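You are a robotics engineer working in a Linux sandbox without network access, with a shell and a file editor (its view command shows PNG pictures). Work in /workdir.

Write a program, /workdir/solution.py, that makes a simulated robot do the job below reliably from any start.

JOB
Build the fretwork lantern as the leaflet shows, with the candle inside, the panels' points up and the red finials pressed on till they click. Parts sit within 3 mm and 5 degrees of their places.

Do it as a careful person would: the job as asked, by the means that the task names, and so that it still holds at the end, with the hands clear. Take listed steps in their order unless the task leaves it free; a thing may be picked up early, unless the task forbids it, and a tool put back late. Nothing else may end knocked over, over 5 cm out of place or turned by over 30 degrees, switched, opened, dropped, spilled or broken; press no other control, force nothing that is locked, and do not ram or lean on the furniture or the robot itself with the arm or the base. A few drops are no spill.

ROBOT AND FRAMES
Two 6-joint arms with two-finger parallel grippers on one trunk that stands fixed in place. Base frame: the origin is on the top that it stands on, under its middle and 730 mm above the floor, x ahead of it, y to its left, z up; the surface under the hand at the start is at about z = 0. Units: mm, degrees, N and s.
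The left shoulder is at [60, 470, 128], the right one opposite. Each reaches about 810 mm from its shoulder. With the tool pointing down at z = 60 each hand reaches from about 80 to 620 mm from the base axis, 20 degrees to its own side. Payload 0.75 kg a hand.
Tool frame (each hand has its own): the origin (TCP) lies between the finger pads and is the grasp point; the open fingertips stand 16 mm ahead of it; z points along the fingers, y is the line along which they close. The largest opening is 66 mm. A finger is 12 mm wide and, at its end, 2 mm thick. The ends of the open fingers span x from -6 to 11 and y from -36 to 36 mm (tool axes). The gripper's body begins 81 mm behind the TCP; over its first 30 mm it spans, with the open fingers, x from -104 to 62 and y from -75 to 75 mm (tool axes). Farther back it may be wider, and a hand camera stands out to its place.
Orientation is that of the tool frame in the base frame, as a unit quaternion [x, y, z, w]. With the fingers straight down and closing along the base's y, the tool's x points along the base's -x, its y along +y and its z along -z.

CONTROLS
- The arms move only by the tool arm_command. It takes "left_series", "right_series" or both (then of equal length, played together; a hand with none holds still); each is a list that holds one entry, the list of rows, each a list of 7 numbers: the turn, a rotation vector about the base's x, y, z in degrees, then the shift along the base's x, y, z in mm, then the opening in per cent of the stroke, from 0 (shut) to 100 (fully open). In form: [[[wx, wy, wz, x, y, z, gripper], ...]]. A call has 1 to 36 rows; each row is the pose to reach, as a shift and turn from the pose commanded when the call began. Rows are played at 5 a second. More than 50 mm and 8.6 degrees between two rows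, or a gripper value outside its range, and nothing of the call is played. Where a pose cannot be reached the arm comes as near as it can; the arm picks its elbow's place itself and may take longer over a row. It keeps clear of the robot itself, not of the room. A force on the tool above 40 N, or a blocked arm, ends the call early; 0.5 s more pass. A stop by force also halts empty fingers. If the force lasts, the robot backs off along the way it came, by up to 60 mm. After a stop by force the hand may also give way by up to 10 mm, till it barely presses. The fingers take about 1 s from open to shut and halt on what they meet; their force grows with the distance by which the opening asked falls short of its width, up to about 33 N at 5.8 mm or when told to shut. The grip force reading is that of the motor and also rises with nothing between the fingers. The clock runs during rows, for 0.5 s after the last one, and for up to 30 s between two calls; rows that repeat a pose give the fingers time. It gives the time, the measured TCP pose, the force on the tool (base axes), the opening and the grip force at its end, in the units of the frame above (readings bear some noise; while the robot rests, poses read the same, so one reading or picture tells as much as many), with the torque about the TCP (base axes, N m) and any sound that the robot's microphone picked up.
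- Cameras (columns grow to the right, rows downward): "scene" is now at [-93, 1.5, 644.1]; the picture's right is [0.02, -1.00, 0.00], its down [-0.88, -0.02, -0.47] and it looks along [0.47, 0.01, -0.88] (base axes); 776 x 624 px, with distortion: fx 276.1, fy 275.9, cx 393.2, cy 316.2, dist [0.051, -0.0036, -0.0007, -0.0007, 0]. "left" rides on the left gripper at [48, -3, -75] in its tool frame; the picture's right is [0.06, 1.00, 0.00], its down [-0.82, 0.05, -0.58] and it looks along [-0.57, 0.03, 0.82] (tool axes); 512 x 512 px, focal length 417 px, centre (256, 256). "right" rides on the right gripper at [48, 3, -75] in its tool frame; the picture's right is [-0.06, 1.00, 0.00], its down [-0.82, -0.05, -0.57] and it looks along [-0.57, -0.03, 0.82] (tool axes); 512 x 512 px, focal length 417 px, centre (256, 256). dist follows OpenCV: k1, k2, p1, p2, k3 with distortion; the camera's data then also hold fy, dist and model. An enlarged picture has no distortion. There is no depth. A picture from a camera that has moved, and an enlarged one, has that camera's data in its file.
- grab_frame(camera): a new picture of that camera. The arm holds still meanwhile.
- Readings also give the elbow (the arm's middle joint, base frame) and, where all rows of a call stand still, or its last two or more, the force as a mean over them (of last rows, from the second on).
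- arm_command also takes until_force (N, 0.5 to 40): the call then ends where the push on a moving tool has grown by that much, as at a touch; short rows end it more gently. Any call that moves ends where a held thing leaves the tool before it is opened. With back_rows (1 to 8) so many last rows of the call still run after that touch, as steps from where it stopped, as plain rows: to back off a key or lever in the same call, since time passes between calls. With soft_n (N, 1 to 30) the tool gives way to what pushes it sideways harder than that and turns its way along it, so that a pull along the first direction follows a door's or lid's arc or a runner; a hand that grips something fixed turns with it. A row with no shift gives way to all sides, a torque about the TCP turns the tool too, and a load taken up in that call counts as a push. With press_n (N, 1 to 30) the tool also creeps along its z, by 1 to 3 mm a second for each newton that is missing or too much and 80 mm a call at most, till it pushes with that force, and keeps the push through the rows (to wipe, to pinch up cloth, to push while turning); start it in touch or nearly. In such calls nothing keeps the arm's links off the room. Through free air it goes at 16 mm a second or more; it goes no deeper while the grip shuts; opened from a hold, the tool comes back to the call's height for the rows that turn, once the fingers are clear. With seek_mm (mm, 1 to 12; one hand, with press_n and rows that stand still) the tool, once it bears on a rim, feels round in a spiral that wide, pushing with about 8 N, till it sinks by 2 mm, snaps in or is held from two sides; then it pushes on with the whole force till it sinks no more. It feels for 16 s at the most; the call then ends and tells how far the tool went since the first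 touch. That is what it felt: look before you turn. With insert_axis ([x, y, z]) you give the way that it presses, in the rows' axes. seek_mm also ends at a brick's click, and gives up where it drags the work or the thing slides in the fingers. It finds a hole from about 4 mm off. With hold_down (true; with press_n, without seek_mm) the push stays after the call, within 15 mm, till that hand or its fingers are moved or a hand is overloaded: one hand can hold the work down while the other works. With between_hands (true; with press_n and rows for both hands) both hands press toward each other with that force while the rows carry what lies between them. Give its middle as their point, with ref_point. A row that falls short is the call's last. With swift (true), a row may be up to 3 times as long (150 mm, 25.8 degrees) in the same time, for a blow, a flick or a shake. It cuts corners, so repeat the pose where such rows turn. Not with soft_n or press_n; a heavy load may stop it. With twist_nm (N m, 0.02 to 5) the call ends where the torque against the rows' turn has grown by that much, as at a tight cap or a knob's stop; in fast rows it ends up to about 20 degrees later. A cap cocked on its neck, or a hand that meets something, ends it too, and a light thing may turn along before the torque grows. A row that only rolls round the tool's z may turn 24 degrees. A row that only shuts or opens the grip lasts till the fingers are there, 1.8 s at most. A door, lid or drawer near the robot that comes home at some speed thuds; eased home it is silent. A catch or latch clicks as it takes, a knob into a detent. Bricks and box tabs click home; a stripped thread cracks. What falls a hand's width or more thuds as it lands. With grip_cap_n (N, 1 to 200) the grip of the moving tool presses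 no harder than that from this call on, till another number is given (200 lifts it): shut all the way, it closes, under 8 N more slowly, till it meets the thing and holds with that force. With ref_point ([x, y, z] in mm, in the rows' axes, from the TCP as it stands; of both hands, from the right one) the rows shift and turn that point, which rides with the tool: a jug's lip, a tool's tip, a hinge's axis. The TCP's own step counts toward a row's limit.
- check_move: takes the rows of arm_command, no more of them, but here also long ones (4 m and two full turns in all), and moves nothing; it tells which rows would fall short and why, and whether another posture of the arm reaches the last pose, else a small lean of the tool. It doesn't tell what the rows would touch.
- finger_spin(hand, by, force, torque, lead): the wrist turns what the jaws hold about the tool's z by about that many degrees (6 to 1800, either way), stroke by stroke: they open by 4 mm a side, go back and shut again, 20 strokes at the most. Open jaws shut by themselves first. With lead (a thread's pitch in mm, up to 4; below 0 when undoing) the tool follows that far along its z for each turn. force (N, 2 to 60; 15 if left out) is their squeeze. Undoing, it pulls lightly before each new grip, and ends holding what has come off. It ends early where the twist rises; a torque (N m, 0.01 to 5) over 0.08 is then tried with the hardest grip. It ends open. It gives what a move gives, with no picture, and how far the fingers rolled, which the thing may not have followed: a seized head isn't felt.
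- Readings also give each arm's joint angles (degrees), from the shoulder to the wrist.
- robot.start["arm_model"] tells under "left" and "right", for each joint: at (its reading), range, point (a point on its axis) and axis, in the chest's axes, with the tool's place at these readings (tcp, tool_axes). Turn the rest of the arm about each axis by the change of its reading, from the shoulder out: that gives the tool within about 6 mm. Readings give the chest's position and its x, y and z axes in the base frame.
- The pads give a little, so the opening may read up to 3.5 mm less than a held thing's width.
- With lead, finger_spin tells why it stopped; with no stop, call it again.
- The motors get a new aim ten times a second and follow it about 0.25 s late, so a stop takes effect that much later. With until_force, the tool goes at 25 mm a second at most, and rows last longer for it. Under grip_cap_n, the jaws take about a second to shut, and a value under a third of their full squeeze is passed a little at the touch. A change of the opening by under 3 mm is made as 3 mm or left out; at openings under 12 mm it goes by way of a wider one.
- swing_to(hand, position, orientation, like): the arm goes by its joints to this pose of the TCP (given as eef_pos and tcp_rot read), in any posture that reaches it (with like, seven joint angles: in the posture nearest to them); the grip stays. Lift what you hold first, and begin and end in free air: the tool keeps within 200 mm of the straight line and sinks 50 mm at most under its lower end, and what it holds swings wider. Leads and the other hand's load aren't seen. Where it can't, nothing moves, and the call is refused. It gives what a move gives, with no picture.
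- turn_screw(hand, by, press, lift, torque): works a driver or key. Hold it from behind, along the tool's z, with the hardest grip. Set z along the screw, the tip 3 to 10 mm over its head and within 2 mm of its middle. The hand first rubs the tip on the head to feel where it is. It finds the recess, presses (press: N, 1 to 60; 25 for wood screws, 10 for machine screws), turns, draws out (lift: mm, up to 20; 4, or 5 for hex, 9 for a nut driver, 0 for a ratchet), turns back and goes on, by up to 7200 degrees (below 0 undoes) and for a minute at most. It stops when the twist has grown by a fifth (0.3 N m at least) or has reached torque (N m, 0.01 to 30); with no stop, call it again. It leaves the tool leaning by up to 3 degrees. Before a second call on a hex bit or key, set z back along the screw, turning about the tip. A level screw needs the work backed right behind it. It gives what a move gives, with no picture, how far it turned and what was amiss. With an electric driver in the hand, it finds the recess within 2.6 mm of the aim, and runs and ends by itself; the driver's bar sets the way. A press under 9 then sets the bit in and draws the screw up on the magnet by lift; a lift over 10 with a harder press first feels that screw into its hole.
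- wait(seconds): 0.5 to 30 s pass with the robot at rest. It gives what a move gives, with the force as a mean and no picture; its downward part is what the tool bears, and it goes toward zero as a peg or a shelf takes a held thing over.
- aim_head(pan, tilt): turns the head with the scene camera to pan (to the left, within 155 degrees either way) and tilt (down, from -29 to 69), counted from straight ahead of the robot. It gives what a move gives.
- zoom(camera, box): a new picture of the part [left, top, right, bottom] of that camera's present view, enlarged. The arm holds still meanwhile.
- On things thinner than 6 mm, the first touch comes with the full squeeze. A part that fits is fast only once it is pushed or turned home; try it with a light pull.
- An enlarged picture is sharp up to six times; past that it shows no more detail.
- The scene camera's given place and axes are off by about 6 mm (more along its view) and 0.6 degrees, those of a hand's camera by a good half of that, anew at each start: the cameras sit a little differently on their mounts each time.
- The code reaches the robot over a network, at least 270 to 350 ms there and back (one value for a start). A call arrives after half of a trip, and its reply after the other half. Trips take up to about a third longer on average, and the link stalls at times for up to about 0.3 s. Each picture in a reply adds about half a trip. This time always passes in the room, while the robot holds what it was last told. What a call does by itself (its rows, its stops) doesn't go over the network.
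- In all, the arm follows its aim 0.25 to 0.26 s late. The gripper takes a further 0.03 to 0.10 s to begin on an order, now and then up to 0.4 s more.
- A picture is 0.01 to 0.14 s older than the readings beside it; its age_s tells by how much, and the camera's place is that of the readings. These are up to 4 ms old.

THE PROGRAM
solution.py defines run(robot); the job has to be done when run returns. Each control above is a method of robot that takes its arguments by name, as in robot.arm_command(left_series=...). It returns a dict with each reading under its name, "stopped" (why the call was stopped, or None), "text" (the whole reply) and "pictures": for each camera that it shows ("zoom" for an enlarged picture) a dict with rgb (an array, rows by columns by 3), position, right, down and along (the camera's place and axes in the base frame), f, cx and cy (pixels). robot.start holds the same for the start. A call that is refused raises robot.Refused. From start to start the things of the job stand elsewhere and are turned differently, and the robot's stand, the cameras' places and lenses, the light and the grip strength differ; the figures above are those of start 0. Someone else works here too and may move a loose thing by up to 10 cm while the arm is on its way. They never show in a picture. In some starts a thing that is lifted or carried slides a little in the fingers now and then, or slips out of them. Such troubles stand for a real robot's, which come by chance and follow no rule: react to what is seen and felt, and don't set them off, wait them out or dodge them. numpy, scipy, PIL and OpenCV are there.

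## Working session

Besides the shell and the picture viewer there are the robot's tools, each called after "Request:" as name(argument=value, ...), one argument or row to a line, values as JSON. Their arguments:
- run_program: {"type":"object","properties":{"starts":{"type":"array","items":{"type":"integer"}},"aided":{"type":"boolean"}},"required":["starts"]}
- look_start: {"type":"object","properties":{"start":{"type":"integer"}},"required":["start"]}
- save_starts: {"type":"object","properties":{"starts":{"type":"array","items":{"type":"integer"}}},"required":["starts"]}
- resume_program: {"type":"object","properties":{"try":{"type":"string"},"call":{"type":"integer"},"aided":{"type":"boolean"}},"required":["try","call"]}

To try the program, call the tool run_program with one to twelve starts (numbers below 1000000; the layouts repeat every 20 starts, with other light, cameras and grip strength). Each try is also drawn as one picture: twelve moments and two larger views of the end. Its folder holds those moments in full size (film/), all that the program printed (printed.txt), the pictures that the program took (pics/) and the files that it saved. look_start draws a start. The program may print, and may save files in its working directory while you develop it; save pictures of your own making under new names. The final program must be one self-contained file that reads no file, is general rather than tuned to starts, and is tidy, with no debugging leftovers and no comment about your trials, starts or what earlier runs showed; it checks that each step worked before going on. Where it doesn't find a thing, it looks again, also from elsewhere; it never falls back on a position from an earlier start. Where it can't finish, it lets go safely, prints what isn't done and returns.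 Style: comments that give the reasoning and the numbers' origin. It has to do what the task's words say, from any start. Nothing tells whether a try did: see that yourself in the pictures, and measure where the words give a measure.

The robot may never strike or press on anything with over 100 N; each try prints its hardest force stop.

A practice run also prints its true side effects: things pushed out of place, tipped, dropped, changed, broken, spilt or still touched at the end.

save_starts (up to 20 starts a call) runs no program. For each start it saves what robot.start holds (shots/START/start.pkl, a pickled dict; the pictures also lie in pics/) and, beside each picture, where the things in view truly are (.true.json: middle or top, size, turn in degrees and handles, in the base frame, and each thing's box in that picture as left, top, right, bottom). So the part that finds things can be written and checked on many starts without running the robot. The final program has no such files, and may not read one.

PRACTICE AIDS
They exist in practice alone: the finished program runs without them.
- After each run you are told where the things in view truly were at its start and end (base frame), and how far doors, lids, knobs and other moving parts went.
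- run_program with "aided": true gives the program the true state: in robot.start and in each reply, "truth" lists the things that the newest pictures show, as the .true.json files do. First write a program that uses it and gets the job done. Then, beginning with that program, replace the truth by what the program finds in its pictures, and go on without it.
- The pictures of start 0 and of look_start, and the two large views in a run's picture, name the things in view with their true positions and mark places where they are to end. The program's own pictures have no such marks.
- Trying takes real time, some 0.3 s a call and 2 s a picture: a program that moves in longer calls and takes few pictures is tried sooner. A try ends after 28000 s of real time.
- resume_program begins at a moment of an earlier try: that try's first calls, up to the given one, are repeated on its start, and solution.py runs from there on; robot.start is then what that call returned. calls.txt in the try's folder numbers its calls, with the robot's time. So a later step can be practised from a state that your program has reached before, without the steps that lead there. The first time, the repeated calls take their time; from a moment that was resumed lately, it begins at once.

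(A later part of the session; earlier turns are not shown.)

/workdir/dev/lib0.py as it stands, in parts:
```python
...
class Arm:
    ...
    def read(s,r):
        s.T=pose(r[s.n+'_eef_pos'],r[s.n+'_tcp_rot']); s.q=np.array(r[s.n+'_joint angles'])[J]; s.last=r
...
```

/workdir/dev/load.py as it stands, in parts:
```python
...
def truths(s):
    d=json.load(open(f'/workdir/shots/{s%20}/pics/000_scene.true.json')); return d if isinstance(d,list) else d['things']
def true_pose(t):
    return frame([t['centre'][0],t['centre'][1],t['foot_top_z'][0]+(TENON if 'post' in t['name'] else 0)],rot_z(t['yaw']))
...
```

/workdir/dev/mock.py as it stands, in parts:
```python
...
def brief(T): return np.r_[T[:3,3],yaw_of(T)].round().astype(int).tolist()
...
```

```bash
cd /workdir && head -c 28000 src/j_job.py
```

```text
# ----------------------------------------------------------------------------
# The job.
# ----------------------------------------------------------------------------
class Job(Table):
    GUIDES = {CANDLE: CUP, PANEL: POST, ROOF: POST, FINIAL: ROOF, COWL: ROOF}       # what each kind goes into
    RELAY = 4.0         # the price of setting a part down and taking it anew
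    ELBOW_ROOM = 135.0  # loose parts nearer to the lantern's axis can't be taken once it stands
    SPARE = np.array([3.5, 2, 14, 4, 4, 6])     # degrees at each joint's end that leave some 10 mm of reach

    def __init__(self, robot):
        super().__init__(robot)
        self.site, self.placed = None, False

    # -- where to build --
    @staticmethod
    def rise(kind):
        """How far above its seat a part is clear of the lantern."""
        return kind.entry + (PIN if kind is PANEL else 0) + 10

    def lift(self, thing):
        if self.built() and apart(thing.pose, self.foot.pose) < FOOT.radius and thing.pose[2, 3] > 12:
            return self.rise(thing.kind)
        return 28 if thing.rest.rack else 12

    @staticmethod
    def gaps(points, solids):
        """The room round each of these points."""
        flat = points.reshape(-1, 3)
        return np.min([solid.distance(apply(inv(T), flat)) for solid, T in solids], axis=0).reshape(points.shape[:-1])

    def best_site(self, sites, price, margin):
        """Adds to each site's price that of bringing every part to its seat there. Returns the least, and its site."""
        for kind in (PANEL, POST, ROOF, FINIAL, COWL, CUP):
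            sources = [handling(self.arms, kind, [thing.pose], self.lift(thing))[0] for thing in self.loose(kind)]
            for seat in kind.seats if sources else []:
                there = handling(self.arms, kind, sites @ seat, self.rise(kind), margin)
                relayed = there.min(axis=1) + (self.RELAY / 2 if kind.standing else np.inf)
                direct = [(there + here - here.min()).min(axis=1) if np.isfinite(here.min()) else relayed
                          for here in sources]
                price = price + np.minimum(direct, relayed).mean(axis=0) * (1.0 if kind.standing is None else 0.5)
            sites, price = (k[np.argsort(price)[:300]] for k in (sites, price))
        return price[0], sites[0]

    def choose_site(self):
        """The place for the foot at which the arms can best bring every part to its seat.
        A new place should have reach to spare, since the foot lands a few millimetres off."""
        sites = np.array([self.foot.pose] + [frame([x, y, 0], rot_z(a)) for x in range(130, 350, 10)
                                             for y in range(-150, 200, 10) for a in range(0, 90, 10)])
        small = [thing for thing in self.loose() if thing.kind.round]
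        rim = np.array([(x, y, 10, 1) for x, y in itertools.product(range(-64, 65, 16), repeat=2)
                        if max(abs(x), abs(y)) == 64 or x == y == 0])
        room = self.gaps((rim @ sites.transpose(0, 2, 1))[..., :3], self.solids(but=small + [self.foot])).min(axis=1)
        room[0] = 30.0
        sites, price = sites[room > 6], np.maximum(25 - room[room > 6], 0) / 10
        for thing in small:
            price += self.RELAY / 2 * np.array([self.in_the_way(thing, site) for site in sites])
        # The head should see every panel's face, not its edge.
        sight = np.degrees(np.arctan2(*(sites[:, :2, 3] - self.head.eye[:2]).T[::-1]))
        price += np.maximum(25 - np.abs(wrap([yaw_of(site) for site in sites] - sight, 90)), 0) / 10
        options = [self.best_site(sites[:1], price[:1], 3.0), self.best_site(sites, price + self.RELAY / 2, self.SPARE),
                   self.best_site(sites, price + 3 * self.RELAY, 2.0)]
        self.site = min(options, key=lambda option: option[0])[1]
        log('site', brief(self.site), [round(float(o[0]), 1) for o in options], 'foot', brief(self.foot.pose))  # dev

    def in_the_way(self, thing, site):
        if thing.kind in (CUP, CANDLE):         # these are taken while the foot is still bare
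            return np.abs(apply(inv(site), thing.pose[:3, 3])[:2]).max() < 64 + thing.kind.radius + 14
        return apart(thing.pose, site) < self.ELBOW_ROOM + thing.kind.radius

    # -- bringing parts --
    def plan(self, thing, goals, rise, holds=None):
        return make_plan(self.ready, self.solids(but=[thing]), thing, self.lift(thing), goals, rise, holds)

    def free_spots(self, thing):
        """Poses in which a thing can stand out of the lantern's way, each with a price for being cramped or far."""
        kind, site = thing.kind, self.foot.pose if self.built() else self.site
        spots = np.array([frame([x, y, 0], rot_z(a)) for x in range(110, 440, 20) for y in range(-340, 341, 20)
                          for a in ([0] if kind.round else [0, 30, 60])])
        room = self.gaps(spots[:, :3, 3] + 10 * UP, self.solids(but=[thing])) - kind.radius
        far = lengths(spots[:, :3, 3] - site[:3, 3]) > self.ELBOW_ROOM + kind.radius + 10
        free = (room > 15) & (far | (thing is self.foot))
        spots = spots[free]
        return spots, np.maximum(50 - room[free], 0) / 15 + lengths(spots[:, :3, 3] - thing.pose[:3, 3]) / 400

    def onward(self, kind, poses, goals, rise):
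        """The price of bringing a part from each of these poses to one of goals."""
        return (handling(self.arms, kind, poses, 12) + handling(self.arms, kind, goals, rise).min(axis=0)).min(axis=1)

    def plan_relay(self, thing, goals, rise):
        """A plan that stands a thing on a free spot from which it can be brought to one of goals,
        at the cost of both moves."""
        kind = thing.kind
        if kind.standing is None:
            return None
        spots, price = self.free_spots(thing)
        there = handling(self.ready, kind, spots, 12)
        price += (there + handling(self.ready, kind, [thing.pose], self.lift(thing))).min(axis=1)
        price += self.onward(kind, spots, goals, rise)
        best = None
        for k in np.argsort(price)[:5]:
            first = np.isfinite(price[k]) and self.plan(thing, [spots[k]], 12)
            stood = Thing(kind, spots[k], kind.standing)
            second = first and make_plan(self.arms, self.solids(but=[thing]), stood, 12, goals, rise)
            if second:
                first.cost += second.cost + self.RELAY
                best = first if best is None or first.cost < best.cost else best
        return best

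    def plan_righting(self, thing, goals, rise):
        """For a thing that has tumbled: a plan to let go of it so nearly upright that it stands,
        or else lying so that it can be brought to one of goals. One grasp turns it by 100 degrees at the most."""
        kind = thing.kind
        spots, price = self.free_spots(thing)
        price += handling(self.ready, kind, spots, 12).min(axis=1)
        price += np.maximum(90 - self.gaps(spots[:, :3, 3] + 10 * UP, self.solids(but=[thing])), 0) / 20
        spots, holds = spots[np.argsort(price)[:60:10]], kind.holds + steep_holds(kind)
        for tilt in [*filter(kind.rights_itself, (0, 15, 30, 45)), 90]:
            poses = np.array([spot @ frame(R=rot_z(yaw)) @ kind.tipped(tilt) @ frame(R=rot_z(roll)) for spot in spots
                              for yaw in range(0, 360, 30) for roll in (QUARTERS if kind is POST else [0])])
            if tilt == 90:
                onward = self.onward(kind, poses, goals, rise)
                poses = poses[onward < onward.min() + 1]
            plan = len(poses) and self.plan(thing, poses, 12, holds)
            if plan:
                return plan
        return None

    def fetch(self, things, goals, rise):
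        """Takes one of the things in a grasp that serves for one of goals, by way of a free spot if need be."""
        for thing in things:
            if not thing.sure:
                self.examine(thing)
        for _ in range(7):
            direct = list(filter(None, (self.plan(thing, goals, rise) for thing in things)))
            plans = direct.copy()
            if all(plan.cost > 2 * self.RELAY for plan in direct):
                plans += filter(None, (self.plan_relay(thing, goals, rise) for thing in things))
            if not plans:
                plans += filter(None, (self.plan_righting(thing, goals, rise) for thing in things if thing.tumbled))
            if not plans:
                raise Trouble(f"neither arm can bring the {things[0].kind.name} to its place")
            plan = min(plans, key=lambda p: p.cost)
            log(plan.thing.kind.name, 'direct' if plan in direct else 'RELAY', plan.arm.name, round(plan.cost, 1), 'lean', round(180 - tilt_of(plan.grasp)), brief(plan.thing.pose @ plan.turn), brief(plan.goal))  # dev
            if self.take(plan, self.lift(plan.thing)):
                if plan in direct:
                    return plan.arm
                self.set_down(plan.arm, plan.goal)
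        raise Trouble(f"the {things[0].kind.name} can't be got hold of")

    def station(self, arm, goals, rise):
        """Of the held part's poses at goals, the best one for the way that it is held now."""
        kind = arm.load.kind
        goal = best_station(Room(arm, self.solids(), kind.opening), kind, goals, inv(arm.hold), rise, held=True)[1]
        if goal is None:
            raise Trouble(f"the {kind.name} can't be put in its place as it is held")
        return goal

    def is_shut_in(self, thing):
        """Whether the lantern, once it stands, will keep the hands from a part that they must lean over it to take."""
        solids = self.solids(but=[self.foot] + [other for other in self.loose() if other.kind.round])
        tower = [(box((-72, 72), (-72, 72), (0, EAVES + 45)), self.site)]
        plans = [make_plan(self.arms, solids + more, thing, 12, [thing.pose], 12) for more in ([], tower)]
        return plans[0] and (plans[1] is None or plans[1].cost > plans[0].cost + 2 * self.RELAY)

    def clear_site(self):
        for _ in range(12):
            things = (t for t in self.loose() if t.kind.round and (
                self.in_the_way(t, self.site) or t.kind in (FINIAL, COWL) and self.is_shut_in(t)))
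            plan = next(filter(None, (self.plan_relay(t, shifted(self.site @ t.kind.seats, t.kind.proud * UP),
                                                      self.rise(t.kind)) for t in things)), None)
            if plan is None:
                return
            log(plan.thing.kind.name, 'ASIDE', plan.arm.name, round(plan.cost, 1), 'lean', round(180 - tilt_of(plan.grasp)), brief(plan.thing.pose @ plan.turn), brief(plan.goal))  # dev
            if self.take(plan, self.lift(plan.thing)):
                self.set_down(plan.arm, plan.goal)

    def on_site(self, within):
        """Whether the foot is within so many millimetres, and as many degrees, of its site."""
        turn = wrap(yaw_of(self.foot.pose) - yaw_of(self.site), 90)
        return apart(self.foot.pose, self.site) < within and abs(turn) < within and tilt_of(self.foot.pose) < 4

    def place_foot(self):
        """Clears the site and brings the foot there; and again if it stands badly once the arms are calibrated
        on it, or if someone moves it while it is bare."""
        self.needed(FOOT)
        if self.built() or self.placed and self.on_site(8):
            return
        if self.busy and self.busy.load is not self.foot:
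            self.put_back(self.busy)
        for _ in range(3):
            if not self.busy:
                self.clear_site()
            if self.busy or not self.on_site(3):
                arm = self.busy or self.fetch([self.foot], [self.site], 12)
                self.set_down(arm, self.station(arm, [self.site], 12))
            self.calibrate_all()
            self.hunt_all()
            self.choose_site()
            if self.on_site(3):
                break
        self.site = self.foot.pose
        self.clear_site()
        self.placed = True

    # -- putting parts in --
    def guides(self, kind, place):
        return [g for g in self.built(self.GUIDES.get(kind, FOOT)) if apart(g.place, place) < 70]

    def post_lookout(self, arm, kind, place):
        """Brings the other hand's camera to where it sees the held part from the side. The hand's own camera
        looks along the pads, and can hardly tell how a part has swung between them."""
        other = next((other for other in self.ready if other is not arm), None)
        if other is None or self.lookout:
            return
        mouth = shifted(self.foot.pose @ place, (kind.entry + 2) * UP)
        marks, across = apply(mouth, np.vstack([kind.tips, kind.core])), arm.tool[:3, 1]
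        weights = np.r_[np.full(len(kind.tips), 1 / len(kind.tips)), np.full(len(kind.core), 1 / len(kind.core))]
        screens = self.solids() + arm.solids(arm.readings(shifted(arm.tool, (mouth - arm.carried)[:3, 3])))
        room = self.room(other, also=arm.solids(arm.readings(shifted(arm.tool, -self.rise(kind) * UP))))

        def price(q):
            eye = other.camera_at(q)[:3, 3]
            return (strain(other, other.tool_at(q), 0) / 4 - 2 * abs(unit(mouth[:3, 3] - eye) @ across)
                    + weights @ hidden(eye, marks, screens, 0.0))

        choice = other.viewpoints([mouth[:3, 3] - 0.5 * kind.entry * UP], 280, 440)[:200]
        choice = [q for q in sorted(choice, key=price)[:40] if np.isfinite(price(q)) and room.at(q, 50.0) >= 50.0]
        if choice:
            q = min(choice, key=lambda q: price(q) + weights @ hidden(self.head.eye, marks, other.solids(q), 5.0) / 2)
            log('   lookout', round(price(q), 2), (other.camera_at(q) - mouth)[:3, 3], len(choice))  # dev
            self.go(other, q)
            self.lookout = other

    def watch(self, arm, kind, place):
        """Pictures from the hand, the lookout and the head, which tell how the lantern stands.
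        What is left of each camera's error is taken out by fitting the lantern in its picture."""
        parts = [part for part in self.built() if KIT.index(part.kind) < KIT.index(kind) and not part.kind.round]
        lantern, others = self.lantern(parts), self.solids(but=[self.foot] + parts)
        point = apply(self.foot.pose @ place, 0.5 * kind.entry * UP)
        views = [arm.look(), self.head_shot(point)]
        if self.lookout:
            views.insert(1, self.lookout.look(point))
            views[1].screens += arm.solids()
        if arm.load:
            arm.load.pose = arm.carried
            others += arm.load.solids()
        fit = fit_pose(views[-1:], lantern, self.foot.pose, [1.5, 1.5, 0.03, 0.02, 0.02, 1.0], others, tries=500)
        if fit.support > 0.6 and fit.count > 40:
            self.put(self.foot, upright(shifted(fit.pose, -fit.pose[2, 3] * UP)))
        sigma = [0.7, 0.7, 0.5, 0.1, 0.1, 0.15]
        fits = [fit_pose([view], lantern, self.foot.pose, sigma, others, tries=400) for view in views]
        found = [(view, fit) for view, fit in zip(views, fits) if fit.support > 0.55 and fit.count > 20]
        if not found:
            raise Trouble("the lantern isn't where it was")
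        if self.lookout: log('      reg', *['%.2f/%d %s' % (f.support, f.count, difference(f.pose, self.foot.pose)[:3]) for f in fits])  # dev
        for view, fit in found:
            view.correct(self.foot.pose @ inv(fit.pose))
        return views

    def mouth(self, views, kind, place):
        """A part's pose as it first touches its place, allowing for how the parts that guide it stand just now."""
        T, guides = shifted(place, kind.entry * UP), self.guides(kind, place)
        if guides:
            points = np.array([[*(g.place if g.kind is POST else T)[:2, 3], T[2, 3]] for g in guides])
            moved = []
            for guide, point in zip(guides, points):
                fit = self.fit(views, guide, [guide.pose], [0.4, 0.4, 0.1, 0.4, 0.4, 0.1 if guide.kind.round else 0.8])
                seat = inv(self.foot.pose) @ fit.pose if fit.support > 0.7 else guide.seat
                moved.append(apply(seat @ inv(guide.place), point) - point)
            levers = points - T[:3, 3]
            turn = np.cross(levers, moved)[:, 2].sum() / ((levers ** 2).sum() + 1.0)
            T = nudged(T, np.r_[np.mean(moved, axis=0)[:2], 0, 0, 0, np.degrees(turn)])
            log('      guides', np.array(moved)[:, :2].ravel())  # dev
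        return self.foot.pose @ T

    def take_aim(self, arm, place, turn):
        """Looks at the held part and at its place. Returns its pose as it first touches that, how far each of its
        tips is from there, and where the arm's readings put it, less where it is seen."""
        thing, kind = arm.load, arm.load.kind
        views = self.watch(arm, kind, place)
        self.see_load(arm, views, 0.5)
        mouth = self.mouth(views, kind, place) @ turn
        tips = apply(thing.pose, kind.tips)
        return mouth, tips - apply(mouth, kind.tips), (apply(arm.carried, kind.tips) - tips).mean(axis=0)

    def enter(self, arm, place, turn):
        """Gets the held part's tips into their holes. The arm lands within about half a millimetre of its aim, which
        is all the play there is, so it touches down lightly, looks, and tries again with the miss taken out.
        Returns where the arm's readings put the part, less where it is seen."""
        kind = arm.load.kind
        thing = arm.load  # dev
        middle, bias, planned = kind.tips.mean(axis=0), np.zeros(3), arm.hold
        for attempt in range(10):
            if attempt == (0 if kind is PANEL else 3):
                self.post_lookout(arm, kind, place)
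            mouth, miss, offset = self.take_aim(arm, place, turn)
            log('   aim', attempt, 'miss', miss.mean(axis=0), 'turn', difference(thing.pose, mouth)[3:], 'reg', offset)  # dev
            if norm(difference(arm.hold, planned)[3:]) > 8:
                raise Trouble(f"the {kind.name} has swung round in the fingers")
            T = shifted(mouth, offset + bias) @ inv(arm.hold)
            if attempt == 0 and kind is PANEL:          # there are only 2 mm between its ends and the pins
                arm.settle(shifted(T, (PIN + 6) * UP), apply(arm.hold, middle), within=1.0, tries=2)
            arm.slide(shifted(T, 5 * UP), pace=4)
            arm.settle(shifted(T, 5 * UP), apply(arm.hold, middle), within=0.7, tries=2)
            for push in (4.5, 7.5, 10.5):       # the joints may also stick short of their aim, with nothing touched
                arm.slide(shifted(T, -push * UP), pace=1.5, free=False)
                if arm.tool[2, 3] - T[2, 3] < -2.8 or arm.pressure > 1.5:
                    break
            mouth, miss, offset = self.take_aim(arm, place, turn)
            log('   try', attempt + 1, 'miss', miss.mean(axis=0), round(miss[:, 2].max(), 1), 'turn', difference(thing.pose, mouth)[3:], 'F', arm.reply[arm.name + '_wrist_force'], 'reg', offset)  # dev
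            if miss[:, 2].max() < -2.0 and norm(miss.mean(axis=0)[:2]) < 2.5:
                return offset
            bias -= 0.4 * np.clip(miss.mean(axis=0), -1.5, 1.5) * (1, 1, 0)
            arm.slide(shifted(arm.tool, (5 - min(miss[:, 2].min(), 0)) * UP), pace=3, free=False)
        raise Trouble(f"the {kind.name} won't go into its place")

    def lower(self, arm, place, goal):
        """Lowers the part to the goal in stages, each checked, and leans on it with 5 to 10 N if it sticks.
        The soft arm presses with about 0.7 N for each millimetre by which its aim lies beyond."""
        thing, kind = arm.load, arm.load.kind
        for stage in np.r_[np.arange(arm.carried[2, 3] - goal[2, 3] - 14, 10, -28), 0]:
            near = stage + (4.0 if stage else 2.0 + kind.proud)
            for push in (0.0 if stage else 3.0, 8.0, 14.0):
                arm.slide(shifted(goal, (stage - push) * UP) @ inv(arm.hold), pace=3, free=False)
                log('   lower', round(stage), push, difference(arm.carried, goal), arm.reply[arm.name + '_wrist_force'])  # dev
                if arm.carried[2, 3] - goal[2, 3] < near:
                    break
                self.see_load(arm, self.watch(arm, kind, place), 0.5)       # it may only have slid in the fingers
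                log('   looked', difference(thing.pose, self.foot.pose @ place)[:3], round(tilt_of(thing.pose), 1))  # dev
                if apart(thing.pose, self.foot.pose @ place) > 4 or tilt_of(thing.pose) > 5:
                    raise Trouble(f"the {kind.name} has caught on something")
                if thing.pose[2, 3] - place[2, 3] < near:
                    break
            else:
                if stage or thing.pose[2, 3] - place[2, 3] > 0.3 * kind.entry:      # else it will drop home by itself
                    raise Trouble(f"the {kind.name} sticks on its way in")

    def bring(self, kind, place):
        """Fetches a part, lowers it into its place and lets go of it."""
        goals, rise = [shifted(self.foot.pose @ place, kind.proud * UP)], self.rise(kind) - kind.proud
        misfits = [thing for thing in self.loose(kind) if apart(thing.pose, goals[0]) < 15]
        arm = self.busy or self.fetch(misfits or self.needed(kind), goals, rise)
        thing, goal = arm.load, self.station(arm, goals, rise)
        turn = inv(goals[0]) @ goal
        self.go(arm, arm.joints_for(shifted(goal, rise * UP) @ inv(arm.hold)))
        arm.snapped = False
        offset = self.enter(arm, place, turn)
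        self.lower(arm, place, shifted(self.foot.pose @ place @ turn, offset))
        thing.place = thing.seat = place
        thing.done = kind is FINIAL and arm.snapped
        self.leave(arm)
        return thing

    def sits(self, thing):
        """Looks whether a part sits in its place: in the hand's and the head's picture together,
        or else in either alone, since the two may disagree by a millimetre."""
        kind, place = thing.kind, thing.place
        views = self.watch(min(self.arms, key=lambda arm: apart(arm.tool, self.foot.pose)), kind, place)
        middle, sigma = kind.core.mean(axis=0), [1.0, 1.0, 1.0, 0.7, 0.7, 0.1 if kind.round else 1.0]
        for some, enough in ((views, 0.8), (views[1:], 0.7), (views[:1], 0.7)):
            fit = self.fit(some, thing, [shifted(self.foot.pose @ place, kind.proud * UP)], sigma)
            seat = inv(self.foot.pose) @ fit.pose
            log('   left at', round(fit.support, 2), fit.count, difference(seat, place), len(some))  # dev
            if (fit.support > enough and fit.count > 25 and tilt_of(seat) < 4
                    and norm(apply(seat, middle) - apply(place, middle)) < 3.0 + kind.proud):
                thing.pose, thing.seat = fit.pose, seat
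                return not (kind is POST and self.face(thing, views))
        return False

    def press_on(self, finial):
        """Presses a finial on with the end of the shut fingers, since it would slide in their grip.
        It clicks at 10 to 20 N."""
        ways = []
        for arm, lean in itertools.product(self.ready, (0, 10, -10, 20, -20, 30, -30)):
            R, point = pointing(0, lean), TIP + (5.5 * np.sign(lean), 0, 0)         # the end's lowest point
            touch = frame(FINIAL_HEIGHT * UP - R @ point, R)
            room = Room(arm, self.solids(but=[finial]), 0.0)
            price, pose = best_station(room, FINIAL, [upright(finial.pose)], touch, 15)
            if pose is not None:
                ways.append((price + (lean / 10) ** 2 + apart(arm.tool, pose) / 200, arm, point, pose @ touch))
        if not ways:
            raise Trouble("neither arm can press on the finial")
        _, arm, point, T = min(ways, key=lambda way: way[0])
        self.use(arm)
        self.go(arm, arm.joints_for(shifted(T, 15 * UP)), opening=0.0)
        arm.snapped = False
        arm.slide(shifted(T, 5 * UP), pace=4)
        arm.settle(shifted(T, 5 * UP), point, within=1.0, tries=3)
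        arm.slide(T, pace=2, free=False)
        for force in range(9, 37, 3):
            arm.bear(arm.readings(T), point, force)
            log('   press', arm.name, force, apply(arm.tool, point) - apply(T, point), difference(arm.tool, T)[3:], arm.reply[arm.name + '_wrist_force'])  # dev
            if arm.snapped or arm.pressure > 27:      # the robot stops at 40 N
                break
        finial.done = arm.snapped
        arm.bear(arm.readings(T), point, 0)
        arm.draw_back(20)
        if not finial.done:
            raise Trouble("the finial didn't click")

    def install(self, kind, place):
        """Fills a place; tried again, it goes on from where it got to."""
        self.place_foot()
        thing = next((part for part in self.built(kind) if np.allclose(part.place, place)), None)
        thing = thing or self.bring(kind, place)
        if not thing.done and not self.sits(thing):
            self.use(None)          # the hand may have been in the head's way
            if not self.sits(thing):
                view = self.head_shot(thing.pose[:3, 3])
                thing.pose = self.fit([view], thing, [thing.pose], [2, 2, 5, 3, 3, 2], 2500).pose
                thing.seat = thing.place = None
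                raise Trouble(f"the {kind.name} doesn't sit in its place")
        if kind is FINIAL and not thing.done:
            self.press_on(thing)
        thing.done = True

    # -- when things go wrong --
    def put_back(self, arm):
        """Stands the held thing on a free spot, or lowers it into the rack that it came from, and lets go."""
        thing, kind = arm.load, arm.load.kind
        if not thing.rest.rack:
            spots, price = self.free_spots(thing)
            goals = spots[np.argsort(price)[:40]] @ kind.tipped(0)
            goal = best_station(Room(arm, self.solids(), kind.opening), kind, goals, inv(arm.hold), 12, held=True)[1]
            return self.set_down(arm, thing.home if goal is None else goal)
        home = self.station(arm, [thing.home], 28)
        self.go(arm, arm.joints_for(shifted(home, 30 * UP) @ inv(arm.hold)))
        for aside in ((0, 0), (0, 0), (1.5, 0), (-1.5, 0), (0, 1), (0, -1), (3, 0), (-3, 0)):
            self.see_load(arm, [arm.look()], 0.5)
            above = shifted(home @ frame([*aside, 0]), 24 * UP) @ inv(arm.hold)
            arm.settle(above, apply(arm.hold, kind.tips.mean(axis=0)), within=0.7, tries=3)
            arm.slide(shifted(above, -27 * UP), pace=3, free=False)
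            if arm.carried[2, 3] - home[2, 3] < 6:
                return self.leave(arm)
            arm.slide(above, pace=4, free=False)
        raise Trouble(f"the {kind.name} won't go back into its rack")

    def draw_out(self, arm):
        """Lifts the held part clear of the lantern, which it may be pushing aside or tipping.
        If the lantern comes up with it, the part is lowered again and left where it is."""
        kind, start = arm.load.kind, arm.tool
        height = max(kind.seats[0][2, 3] + self.rise(kind) - arm.carried[2, 3], 0)
        if arm.joints_for(shifted(start, height * UP), margin=-1.0) is None:
            return
        if height > self.rise(kind) - kind.entry + 15:
            arm.slide(shifted(start, 15 * UP), pace=2, free=False)
            fit = fit_pose([self.head_shot(self.foot.pose[:3, 3] + EAVES / 2 * UP)], self.lantern(self.built()),
                           self.foot.pose, [6, 6, 4, 3, 3, 3], arm.load_solids(), 6000)
            log('   drawn out', round(fit.support, 2), difference(fit.pose, self.foot.pose))  # dev
            if fit.support > 0.65 and (tilt_of(fit.pose) > 3 or fit.pose[2, 3] > 7):
                arm.slide(start, pace=2, free=False)
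                self.leave(arm)
                raise Deadlock(f"the {kind.name} is jammed in the lantern")
        arm.slide(shifted(start, height * UP), pace=3, free=False)

    def recover(self):
        """Takes stock: what the fingers still hold, and where everything else is."""
        for arm in self.arms:
            arm.relax()
            if arm.load and arm.opening < min(0.4 * arm.load.k
```

```bash
cd /workdir && tail -c +28001 src/j_job.py
```

```text
ind.width, 3.0):
                self.forget(arm.load)
                arm.load = arm.hold = None
            if not arm.load and arm.asked == 0:
                arm.grip(min(arm.opening + 14, Arm.STROKE))
                arm.draw_back(BACK_OFF)
            if arm.by_mast:
                arm.draw_back(BACK_OFF)
            if arm.load and self.built() and apart(arm.carried, self.foot.pose) < FOOT.radius:
                self.draw_out(arm)
        self.locate()

    def insist(self, step, *arguments):
        """Tries a step till it works, eight times at the most. Returns whether it did.
        A part that has failed twice in one grasp is put back, to be taken anew."""
        for attempt in range(8):
            try:
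                if attempt:
                    self.recover()
                if self.busy and attempt % 2 == 0:
                    self.put_back(self.busy)
                step(*arguments)
                checkpoint(self, step.__name__ + str(len(self.built())))  # dev
                return True
            except (Trouble, self.robot.Refused, ValueError) as trouble:    # the last from a fit with nothing to go on
                print(f"Trouble: {trouble}.")
                log('TROUBLE', trouble if isinstance(trouble, Trouble) else __import__('traceback').format_exc())  # dev
                if isinstance(trouble, Deadlock):
                    break
        return False

    # -- the whole of it --
    def find_foot(self):
        self.survey()
        self.needed(FOOT)
        self.calibrate_all()

    def find_kit(self):
        self.survey()
        self.hunt_all()
        self.choose_site()

    def unfilled(self, kind):
        filled = [part.place for part in self.built(kind) if part.done]
        return [place for place in kind.seats if not any(np.allclose(place, other) for other in filled)]

    def build(self):
        for step in (self.find_foot, self.find_kit, self.place_foot):
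            if step.__name__ in self.__dict__.setdefault('steps', []): continue  # dev
            self.steps.append(step.__name__)  # dev
            if not self.insist(step):
                return
        for kind in KIT[1:]:
            for place in self.unfilled(kind):
                if not self.insist(self.install, kind, place):
                    return

    def lay_down(self, arm):
        """Lowers the held thing as it hangs, at a free spot if there is a way to one, and lets go once it bears."""
        spots, price = self.free_spots(arm.load)
        hanging = frame(R=arm.carried[:3, :3])
        hanging[2, 3] = -apply(hanging, arm.load.kind.cloud)[:, 2].min()
        with contextlib.suppress(Trouble):
            goal = self.station(arm, spots[np.argsort(price)[:60]] @ hanging, 12)
            self.go(arm, arm.joints_for(shifted(goal, 12 * UP) @ inv(arm.hold)))
        start = arm.tool
        for down in np.arange(arm.carried[2, 3] - hanging[2, 3] + 2, 0, -8)[::-1]:
            arm.slide(shifted(start, -down * UP), pace=3, free=False)
            if start[2, 3] - arm.tool[2, 3] < down - 6:
                break
        self.leave(arm)

    def finish(self):
        """Empties the hands, in the gentlest way that works, and takes them clear."""
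        for step in (lambda arm: self.recover(), self.put_back, self.lay_down, self.use):
            try:
                if self.busy or step == self.use:
                    step(self.busy)
            except Trouble as trouble:
                print(f"Trouble: {trouble}.")
        left = [f"{kind.name} ({len(self.unfilled(kind))})" for kind in KIT[1:] if self.unfilled(kind)]
        print("Not yet built in: " + ", ".join(left) if left else "The lantern is built.")


def run(robot):
    job = Job(robot)
    try:
        job.build()
    finally:
        job.finish()
```

Request:
look_start(
  start=15,
)

```text
clock: 0.0
left_eef_pos: [284.6, 344.0, 282.2]
left_tcp_rot: [0.002, 1.0, 0.004, -0.007]
left_wrist_force: [0.9, -0.2, 0.3]
left_torque: [0.0, 0.01, -0.03]
left_opening: 65.9
left_grasp_force: 0.0
left_joint angles: [29.3, -17.8, 0.0, 98.2, 0.0, 100.6, 29.1]
left_elbow: [30.0, 487.1, 432.0]
right_eef_pos: [286.4, -11.4, 212.2]
right_tcp_rot: [-0.004, 1.0, -0.011, -0.006]
right_wrist_force: [0.3, -0.7, 0.2]
right_torque: [-0.01, 0.01, 0.03]
right_opening: 65.9
right_grasp_force: 0.1
right_joint angles: [63.7, 36.6, 0.0, 38.2, 0.1, 106.6, 63.1]
right_elbow: [160.1, -266.8, 333.0]
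chest position: [-0.1, -0.2, 128.1]
chest axes: [[1.0, 0.0, 0.0], [0.0, 1.0, 0.0], [0.0, 0.0, 1.0]]
head pan, tilt: [1.2, 64.6]
pictures: runs/053_start15/pics/000_scene.png, runs/053_start15/pics/000_right.png, runs/053_start15/pics/000_left.png
```

```bash
cd /workdir; cat dev/mock.py; cat /tmp/mk.py
```

```text
exec(open('/workdir/dev/load.py').read())
def brief(T): return np.r_[T[:3,3],yaw_of(T)].round().astype(int).tolist()
VERB=len(sys.argv)>1 and sys.argv[1]=='-v'
LINES=[]; RNG=np.random.default_rng(0)
def log(*a):
    LINES.append(' '.join(map(str,a)))
    if VERB: print(*a)
def checkpoint(*a): pass
NAMES=dict(foot=FOOT,cup=CUP,votive=CANDLE,post=POST,panel=PANEL,roof=ROOF,finial=FINIAL,cowl=COWL)
class Mock(Job):
    ready=property(lambda s:s.arms)
    def __init__(s,n):
        rb=Rb(n); s.arms=[Arm(rb,'left'),Arm(rb,'right')]; s.head=sceneview(n); s.things=[]; s.racks=[]; s.site=None; s.placed=False; s.rows=0; s.bad=[]; s.lookout=None
        s.leaflet=find_leaflet(s.head) if 0 else []
        for t in truths(n):
            k=next(v for w,v in NAMES.items() if w in t['name']); P=true_pose(t); P[2,3]=k.rests[0].pose[2,3]
            s.things.append(Thing(k,P,k.rests[0]))
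            if k.rests[0].rack: s.racks.append((k.rests[0].rack,P))
        s.foot=s.loose(FOOT)[0]
        for a in s.arms: a.q=a.joints_for(frame([250,-430*a.side,260],pointing(0)))
    def go(s,arm,q,opening=None):
        if q is None: raise Trouble('reach')
        if opening is not None: arm.asked=arm.opening=opening
        r=s.room(arm).route(q); s.rows+=len(r); arm.q=q
        if arm.load: s.top=max(apply(arm.tool_at(k)@arm.hold,arm.load.kind.cloud)[:,2].min() for k in r); log('      carried at',round(s.top))
    def take(s,plan,lift):
        arm=plan.arm; s.use(arm); T=plan.thing.pose@plan.turn@plan.grasp; s.go(arm,s.vantage(arm,T),plan.thing.kind.opening)
        arm.load,arm.hold=plan.thing,inv(plan.grasp); arm.q=arm.joints_for(shifted(T,lift*UP)); arm.asked=0; arm.opening=plan.thing.kind.width; return True
    def drop(s,arm,goal):
        t=arm.load; t.pose=goal; T=goal@inv(arm.hold); arm.load=arm.hold=None; arm.asked=arm.opening=t.kind.opening
        arm.q=arm.joints_for(shifted(T,-BACK_OFF*T[:3,2]),-2); t.rest=t.kind.standing; return t
    def set_down(s,arm,goal):
        s.go(arm,arm.joints_for(shifted(goal,12*UP)@inv(arm.hold))); s.drop(arm,goal)
    def calibrate_all(s): s.use(None)
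    def hunt_all(s): pass
    def hunt(s,kind): pass
    def install(s,kind,place):
        goals,rise=[shifted(s.foot.pose@place,kind.proud*UP)],s.rise(kind)-kind.proud
        if not s.loose(kind): return
        arm=s.fetch(s.loose(kind),goals,rise); H=arm.hold; bad=0
        for i in range(12):
            arm.hold=frame(PAD)@nudged(frame(),RNG.normal(size=6)*(1.5,.5,1.5,.5,1.5,.5))@frame(-PAD)@H
            try: s.go.__func__; g=s.station(arm,goals,rise); assert arm.joints_for(shifted(g,rise*UP)@inv(arm.hold)) is not None
            except Trouble: bad+=1
        if bad: s.bad.append((kind.name,bad))
        arm.hold=H; goal=s.station(arm,goals,rise)
        s.go(arm,arm.joints_for(shifted(goal,rise*UP)@inv(arm.hold)))
        if kind is PANEL:
            s.post_lookout(arm,kind,place)
            if not s.lookout: s.bad.append('nolookout')
        t=s.drop(arm,goal); t.pose=goals[0]; t.seat=t.place=place
for n in [int(a) for a in sys.argv[1:] if a!='-v'] or range(20):
    LINES.clear(); t0=time.time(); j=Mock(n); err=''
    try:
        j.choose_site(); t1=time.time()-t0; j.place_foot()
        for kind in KIT[1:]:
            for place in kind.seats: j.install(kind,place)
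    except Trouble as e: err='FAIL '+str(e)
    P=[l.split() for l in LINES if ' lean ' in l]
    print(n,*[l for l in LINES if l.startswith('site')],'%.0f/%.0fs'%(t1,time.time()-t0),err,j.bad or '','\n    ',' '.join('%s%s%s:%s/%s'%(p[0][:3],{'direct':'','RELAY':'*','ASIDE':'+'}[p[1]],p[2][0].upper(),p[3],p[5]) for p in P),'\n    ',*[' '.join(l.split()[1:2]+l.split()[-1:]) +';' for l in LINES if 'lookout' in l],flush=True)
src=open('/workdir/dev/mock.py').read().split("for n in [int(a)")[0]
exec(src)
np.set_printoptions(precision=1,suppress=True,linewidth=200)
```

View /workdir/runs/053_start15/pics/000_scene.png

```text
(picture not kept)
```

```bash
cd /workdir && cat > /tmp/l15.py <<'E'
exec(open('/tmp/mk.py').read())
for t in truths(15): print(t['name'], brief(true_pose(t)))
import pickle
s=pickle.load(open('/workdir/shots/15/start.pkl','rb'))
for k,v in s['arm_model']['right'].items(): print(k,v)
E
python3 /tmp/l15.py; cat src/a_geom.py
```

```text
lantern foot [58, 261, 0, 128]
grooved post [173, 336, 20, 0]
fretwork panel [303, 322, 4, 0]
grooved post [173, 282, 20, 90]
fretwork panel [303, 268, 4, 0]
grooved post [173, 228, 20, -90]
fretwork panel [303, 218, 4, 0]
grooved post [173, 174, 20, 0]
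fretwork panel [303, 168, 4, 0]
brass candle cup [267, -46, 0, -84]
votive candle [199, -188, 0, -133]
lantern roof [343, -154, 12, -91]
brass cowl [195, -318, 0, 153]
wooden finial [254, 89, 0, 61]
wooden finial [-69, -99, 0, 172]
wooden finial [140, -104, 0, 70]
at [63.7, 36.61, 0.0, 38.19, 0.09, 106.58, 63.14]
range [[-175.0, 175.0], [-104.0, 70.0], [0.0, 0.0], [2.0, 178.0], [-175.0, 175.0], [-105.0, 126.0], [-175.0, 175.0]]
point [[60.0, -470.0, -48.0], [60.0, -470.0, 0.0], [60.0, -470.0, 0.0], [160.4, -266.7, 205.3], [246.0, -93.7, 257.8], [288.7, -7.2, 284.0], [287.5, -9.4, 179.3]]
axis [[0.0, 0.0, 1.0], [-0.8965, 0.4431, 0.0], [0.0, 0.0, 0.0], [-0.8965, 0.4431, 0.0], [0.4276, 0.8651, 0.2622], [-0.8967, 0.4427, 0.0016], [-0.0121, -0.0209, -0.9997]]
slides [False, False, False, False, False, False, False]
tcp [286.4, -11.4, 84.3]
tool_axes [[-0.9999, -0.0094, 0.0115], [-0.0096, 0.9997, -0.0208], [-0.0113, -0.0209, -0.9997]]
"""Builds the fretwork lantern in the leaflet's order: cup, candle, posts, panels, roof, finials, cowl.

The parts have about half a millimetre of play, and the arms are ten times less true than that. So:
- Every part is found by fitting the edges of its model to the pictures.
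- The foot serves as the target with which both arms and the head's camera are calibrated.
- Each part is looked at before it is gripped, in the fingers, as it touches its place, and after it is let go of.
- A step that fails raises Trouble. The robot then looks where everything is, and tries the step again.
"""
import contextlib
import itertools

import cv2
import numpy as np
from scipy.sparse.csgraph import dijkstra
from scipy.spatial import ConvexHull
from scipy.spatial.transform import Rotation

# ----------------------------------------------------------------------------
# Geometry. Poses are 4x4 matrices; lengths are mm and angles degrees.
# ----------------------------------------------------------------------------
UP = np.array([0.0, 0.0, 1.0])
RANDOM = np.random.default_rng(0)


def rot_x(a):
    c, s = np.cos(np.radians(a)), np.sin(np.radians(a))
    return np.array([[1.0, 0, 0], [0, c, -s], [0, s, c]])


def rot_y(a):
    c, s = np.cos(np.radians(a)), np.sin(np.radians(a))
    return np.array([[c, 0, s], [0, 1.0, 0], [-s, 0, c]])


def rot_z(a):
    c, s = np.cos(np.radians(a)), np.sin(np.radians(a))
    return np.array([[c, -s, 0], [s, c, 0], [0, 0, 1.0]])


def from_rotvec(v):
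    return cv2.Rodrigues(np.radians(np.asarray(v, float)))[0]


def to_rotvec(R):
    return Rotation.from_matrix(R).as_rotvec(degrees=True)


def frame(p=(0, 0, 0), R=None):
    T = np.eye(4)
    T[:3, 3] = p
    if R is not None:
        T[:3, :3] = R
    return T


def inv(T):
    return frame(-T[:3, :3].T @ T[:3, 3], T[:3, :3].T)


def apply(T, points):
    return np.asarray(points, float) @ T[:3, :3].T + T[:3, 3]


def shifted(T, d):
    T = np.array(T)
    T[..., :3, 3] += d
    return T


def nudged(T, d):
    """T shifted by d[:3] and turned about its own origin by the rotation vector d[3:]."""
    return frame(T[:3, 3] + d[:3], from_rotvec(d[3:]) @ T[:3, :3])


def difference(A, B):
    """The d for which nudged(B, d) is A."""
    return np.r_[A[:3, 3] - B[:3, 3], to_rotvec(A[:3, :3] @ B[:3, :3].T)]


def spread_about(pivot, T, sigma):
    """The covariance of the pose T, if it may shift along and turn about the axes of pivot by sigma."""
    J = np.eye(6)
    J[:3, 3:] = np.radians(np.cross(np.eye(3), T[:3, 3] - pivot[:3, 3])).T
    root = J @ np.kron(np.eye(2), pivot[:3, :3]) * sigma
    return root @ root.T


def norm(v):
    return float(np.linalg.norm(v))


def lengths(v):
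    return np.linalg.norm(v, axis=-1)


def unit(v):
    return np.asarray(v, float) / np.maximum(np.linalg.norm(v, axis=-1, keepdims=True), 1e-9)


def wrap(a, period=360.0):
    return (a + period / 2) % period - period / 2


def yaw_of(T):
    return float(np.degrees(np.arctan2(T[1, 0] - T[0, 1], T[0, 0] + T[1, 1])))


def tilt_of(T):
    return float(np.degrees(np.arccos(np.clip(T[2, 2], -1, 1))))


def upright(T):
    """T with its tilt taken out."""
    return frame(T[:3, 3], rot_z(yaw_of(T)))


def apart(A, B):
    """How far two poses are from each other over the table."""
    return norm(A[:2, 3] - B[:2, 3])


def pointing(yaw, lean=0.0, roll=0.0):
    """Tool axes with the fingers down and the hand's camera looking towards the bearing yaw;
    with lean the fingers point ahead along that bearing."""
    return rot_z(yaw) @ rot_y(-lean) @ rot_x(roll) @ np.diag([-1.0, 1.0, -1.0])
```

```bash
cd /workdir && cat dev/t_waist.py | head -60; grep -l -i "waist" runs/*/printed.txt | head; ls runs | tail -70 | tr '\n' ' '
```

```text
def log(*a): pass
def run(robot):
    import re
    n="right"; a=Arm(robot,n)
    start=frame(robot.start[n+"_eef_pos"],Rotation.from_quat(robot.start[n+"_tcp_rot"]).as_matrix())
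    for rest in ((-20,140,0,50,60),(0,120,0,55,60),(17,107,0,55,60),(30,100,0,50,60),(45,60,0,70,60),(0,60,0,90,60),(-30,90,0,90,60),(-50,120,0,90,60),(-12,20,0,40,60),
                 (33,101,50,81,0),(33,110,75,80,0),(20,130,80,70,0),(5,140,60,60,0),(45,85,70,90,0)):
        W=np.r_[64,68,72,np.arange(74,90,1.0),np.arange(90,130,4.0)]
        rows=[np.r_[np.roll(difference(a.forward(np.r_[w,rest]),start),3),50].tolist() for w in W]
        try: t=robot.check_move(**{n+"_series":[rows]})["text"]
        except robot.Refused as e: t='REFUSED '+str(e)
        k=re.search(r'row (\d+)',t)
        e,w,T=a.links(np.r_[W[int(k.group(1))-1] if k else 90,rest])
        print(rest,W[int(k.group(1))-1] if k else None,e.round(),w.round(),T[:3,3].round(),t[:170].replace('\n',' | '))
035_start43 035_start44 035_start47 035_start49 035_start6 035_start8 036_start39 036_start6 037_start13 037_start25 037_start37 037_start39 037_start41 037_start42 037_start43 037_start44 037_start47 037_start49 037_start50 037_start8 038_start25 038_start50 039_start15 040_start15 041_start71 041_start79 042_start60 042_start61 042_start62 042_start63 042_start64 042_start65 042_start66 042_start67 042_start68 042_start69 042_start70 042_start72 043_start3 044_start3 045_start73 045_start74 045_start76 045_start78 045_start83 045_start85 045_start87 045_start90 045_start97 045_start99 046_start90 047_start90 048_start90 049_start90 050_start101 050_start106 051_start100 051_start102 051_start103 051_start104 051_start105 051_start107 051_start108 051_start109 051_start111 051_start112 051_start116 051_start119 052_start100 053_start15 
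```

```bash
cd /workdir && cat dev/t_reach.py | head -50; for d in runs/039_start15 runs/040_start15; do echo == $d; head -c 2500 $d/printed.txt; done; grep -l "another posture\|other posture" runs/*/printed.txt
```

```text
def run(robot):
    print(robot.start["arm_model"]["right"])
    arms={n:Arm(robot,n) for n in("left","right")}
    def ask(n,T):
        a=arms[n]; start=frame(robot.start[n+"_eef_pos"],Rotation.from_quat(robot.start[n+"_tcp_rot"]).as_matrix())
        row=np.r_[np.roll(difference(T,start),3),50].tolist()
        try: t=robot.check_move(**{n+"_series":[[row]]})["text"]
        except robot.Refused as e: t='REFUSED '+str(e)
        print(n,T[:3,3].round(),T[:3,2].round(2),a.readings(T).round(),t[:420].replace('\n',' | '))
    for yaw,lean in ((180,0),(90,0),(180,30),(200,45),(200,56),(150,45),(90,45)):
        ask("right",frame([-69,-99,25],pointing(yaw,lean)))
    for yaw,lean in ((90,0),(180,0),(180,30),(180,45)):
        ask("right",frame([10,-275,25],pointing(yaw,lean)))
    for p,yaw,lean in (((23,234),128,0),((23,234),-52,0),((85,226),38,0),((85,226),218,0),((85,226),218,15),((31,296),38,0),((93,288),128,0)):
        ask("left",frame([*p,35],pointing(yaw,lean)))
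== runs/039_start15
== runs/040_start15
(-20, 140, 0, 50, 60) 78.0 [  50. -516.  430.] [ 104. -262.  280.] [ 112. -228.   84.] right hand would fall short: row 8, 9, 10, 11, 12, 13, 14, 15, 16, 17, 18, 19, 20, 21, 22, 23, 24, 25, 26, 27, 28, 29 (row 8: the arm would meet the robot's body; short b
(0, 120, 0, 55, 60) 78.0 [  72. -412.  428.] [ 126. -158.  278.] [ 130. -141.   79.] right hand would fall short: row 8, 9, 10, 11, 12, 13, 14, 15, 16, 17, 18, 19, 20, 21, 22, 23, 24, 25, 26, 27, 28, 29 (row 8: the arm would meet the robot's body; short b
(17, 107, 0, 55, 60) 78.0 [  90. -329.  398.] [142. -85. 230.] [142. -82.  30.] right hand would fall short: row 8, 9, 10, 11, 12, 13, 14, 15, 16, 17, 18, 19, 20, 21, 22, 23, 24, 25, 26, 27, 28, 29 (row 8: the arm would meet the robot's body; short b
(30, 100, 0, 50, 60) 78.0 [ 102. -273.  358.] [150. -48. 165.] [150. -48. -34.] right hand would fall short: row 8, 9, 10, 11, 12, 13, 14, 15, 16, 17, 18, 19, 20, 21, 22, 23, 24, 25, 26, 27, 28, 29 (row 8: the arm would meet the robot's body; short b
(45, 60, 0, 70, 60) 78.0 [ 113. -221.  298.] [173.  62. 221.] [177.  79.  22.] right hand would fall short: row 8, 9, 10, 11, 12, 13, 14, 15, 16, 17, 18, 19, 20, 21, 22, 23, 24, 25, 26, 27, 28, 29 (row 8: the arm would meet the robot's body; short b
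(0, 60, 0, 90, 60) 78.0 [  72. -412.  428.] [ 126. -158.  578.] [147. -60. 405.] right hand would fall short: row 8, 9, 10, 11, 12, 13, 14, 15, 16, 17, 18, 19, 20, 21, 22, 23, 24, 25, 26, 27, 28, 29 (row 8: the arm would meet the robot's body; short b
(-30, 90, 0, 90, 60) 78.0 [  40. -566.  418.] [  94. -312.  568.] [ 114. -215.  395.] right hand would fall short: row 8, 9, 10, 11, 12, 13, 14, 15, 16, 17, 18, 19, 20, 21, 22, 23, 24, 25, 26, 27, 28, 29 (row 8: the arm would meet the robot's body; short b
(-50, 120, 0, 90, 60) 79.0 [  23. -658.  366.] [  77. -381.  469.] [  90. -314.  281.] right hand would fall short: row 9, 10, 11, 12, 13, 14, 15, 16, 17, 18, 19, 20, 21, 22, 23, 24, 25, 26, 27, 28, 29 (row 9: the arm would meet the robot's body; short by 6
(-12, 20, 0, 40, 60) 64.0 [  58. -474.  434.] [  76. -436.  731.] [ 142. -303.  865.] right hand would fall short: row 1, 2, 3, 4, 5, 6, 7, 8, 9, 10, 11, 12, 13, 14, 15, 16, 17, 18, 19, 20, 21, 22, 23, 24, 25, 26, 27, 28, 29 (row 1: the arm is stretched; s
(33, 101, 50, 81, 0) 72.0 [ 126. -267.  347.] [193. -62. 139.] [ 29. -78.  26.] right hand would fall short: row 3, 4, 5, 6, 7, 8, 9, 10, 11, 12, 13, 14, 15, 16, 17, 18, 19, 20, 21, 22, 23, 24, 25, 26, 27, 28, runs/034_start15/printed.txthead: cannot open 'runs/039_start15/printed.txt' for reading: No such file or directory
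```

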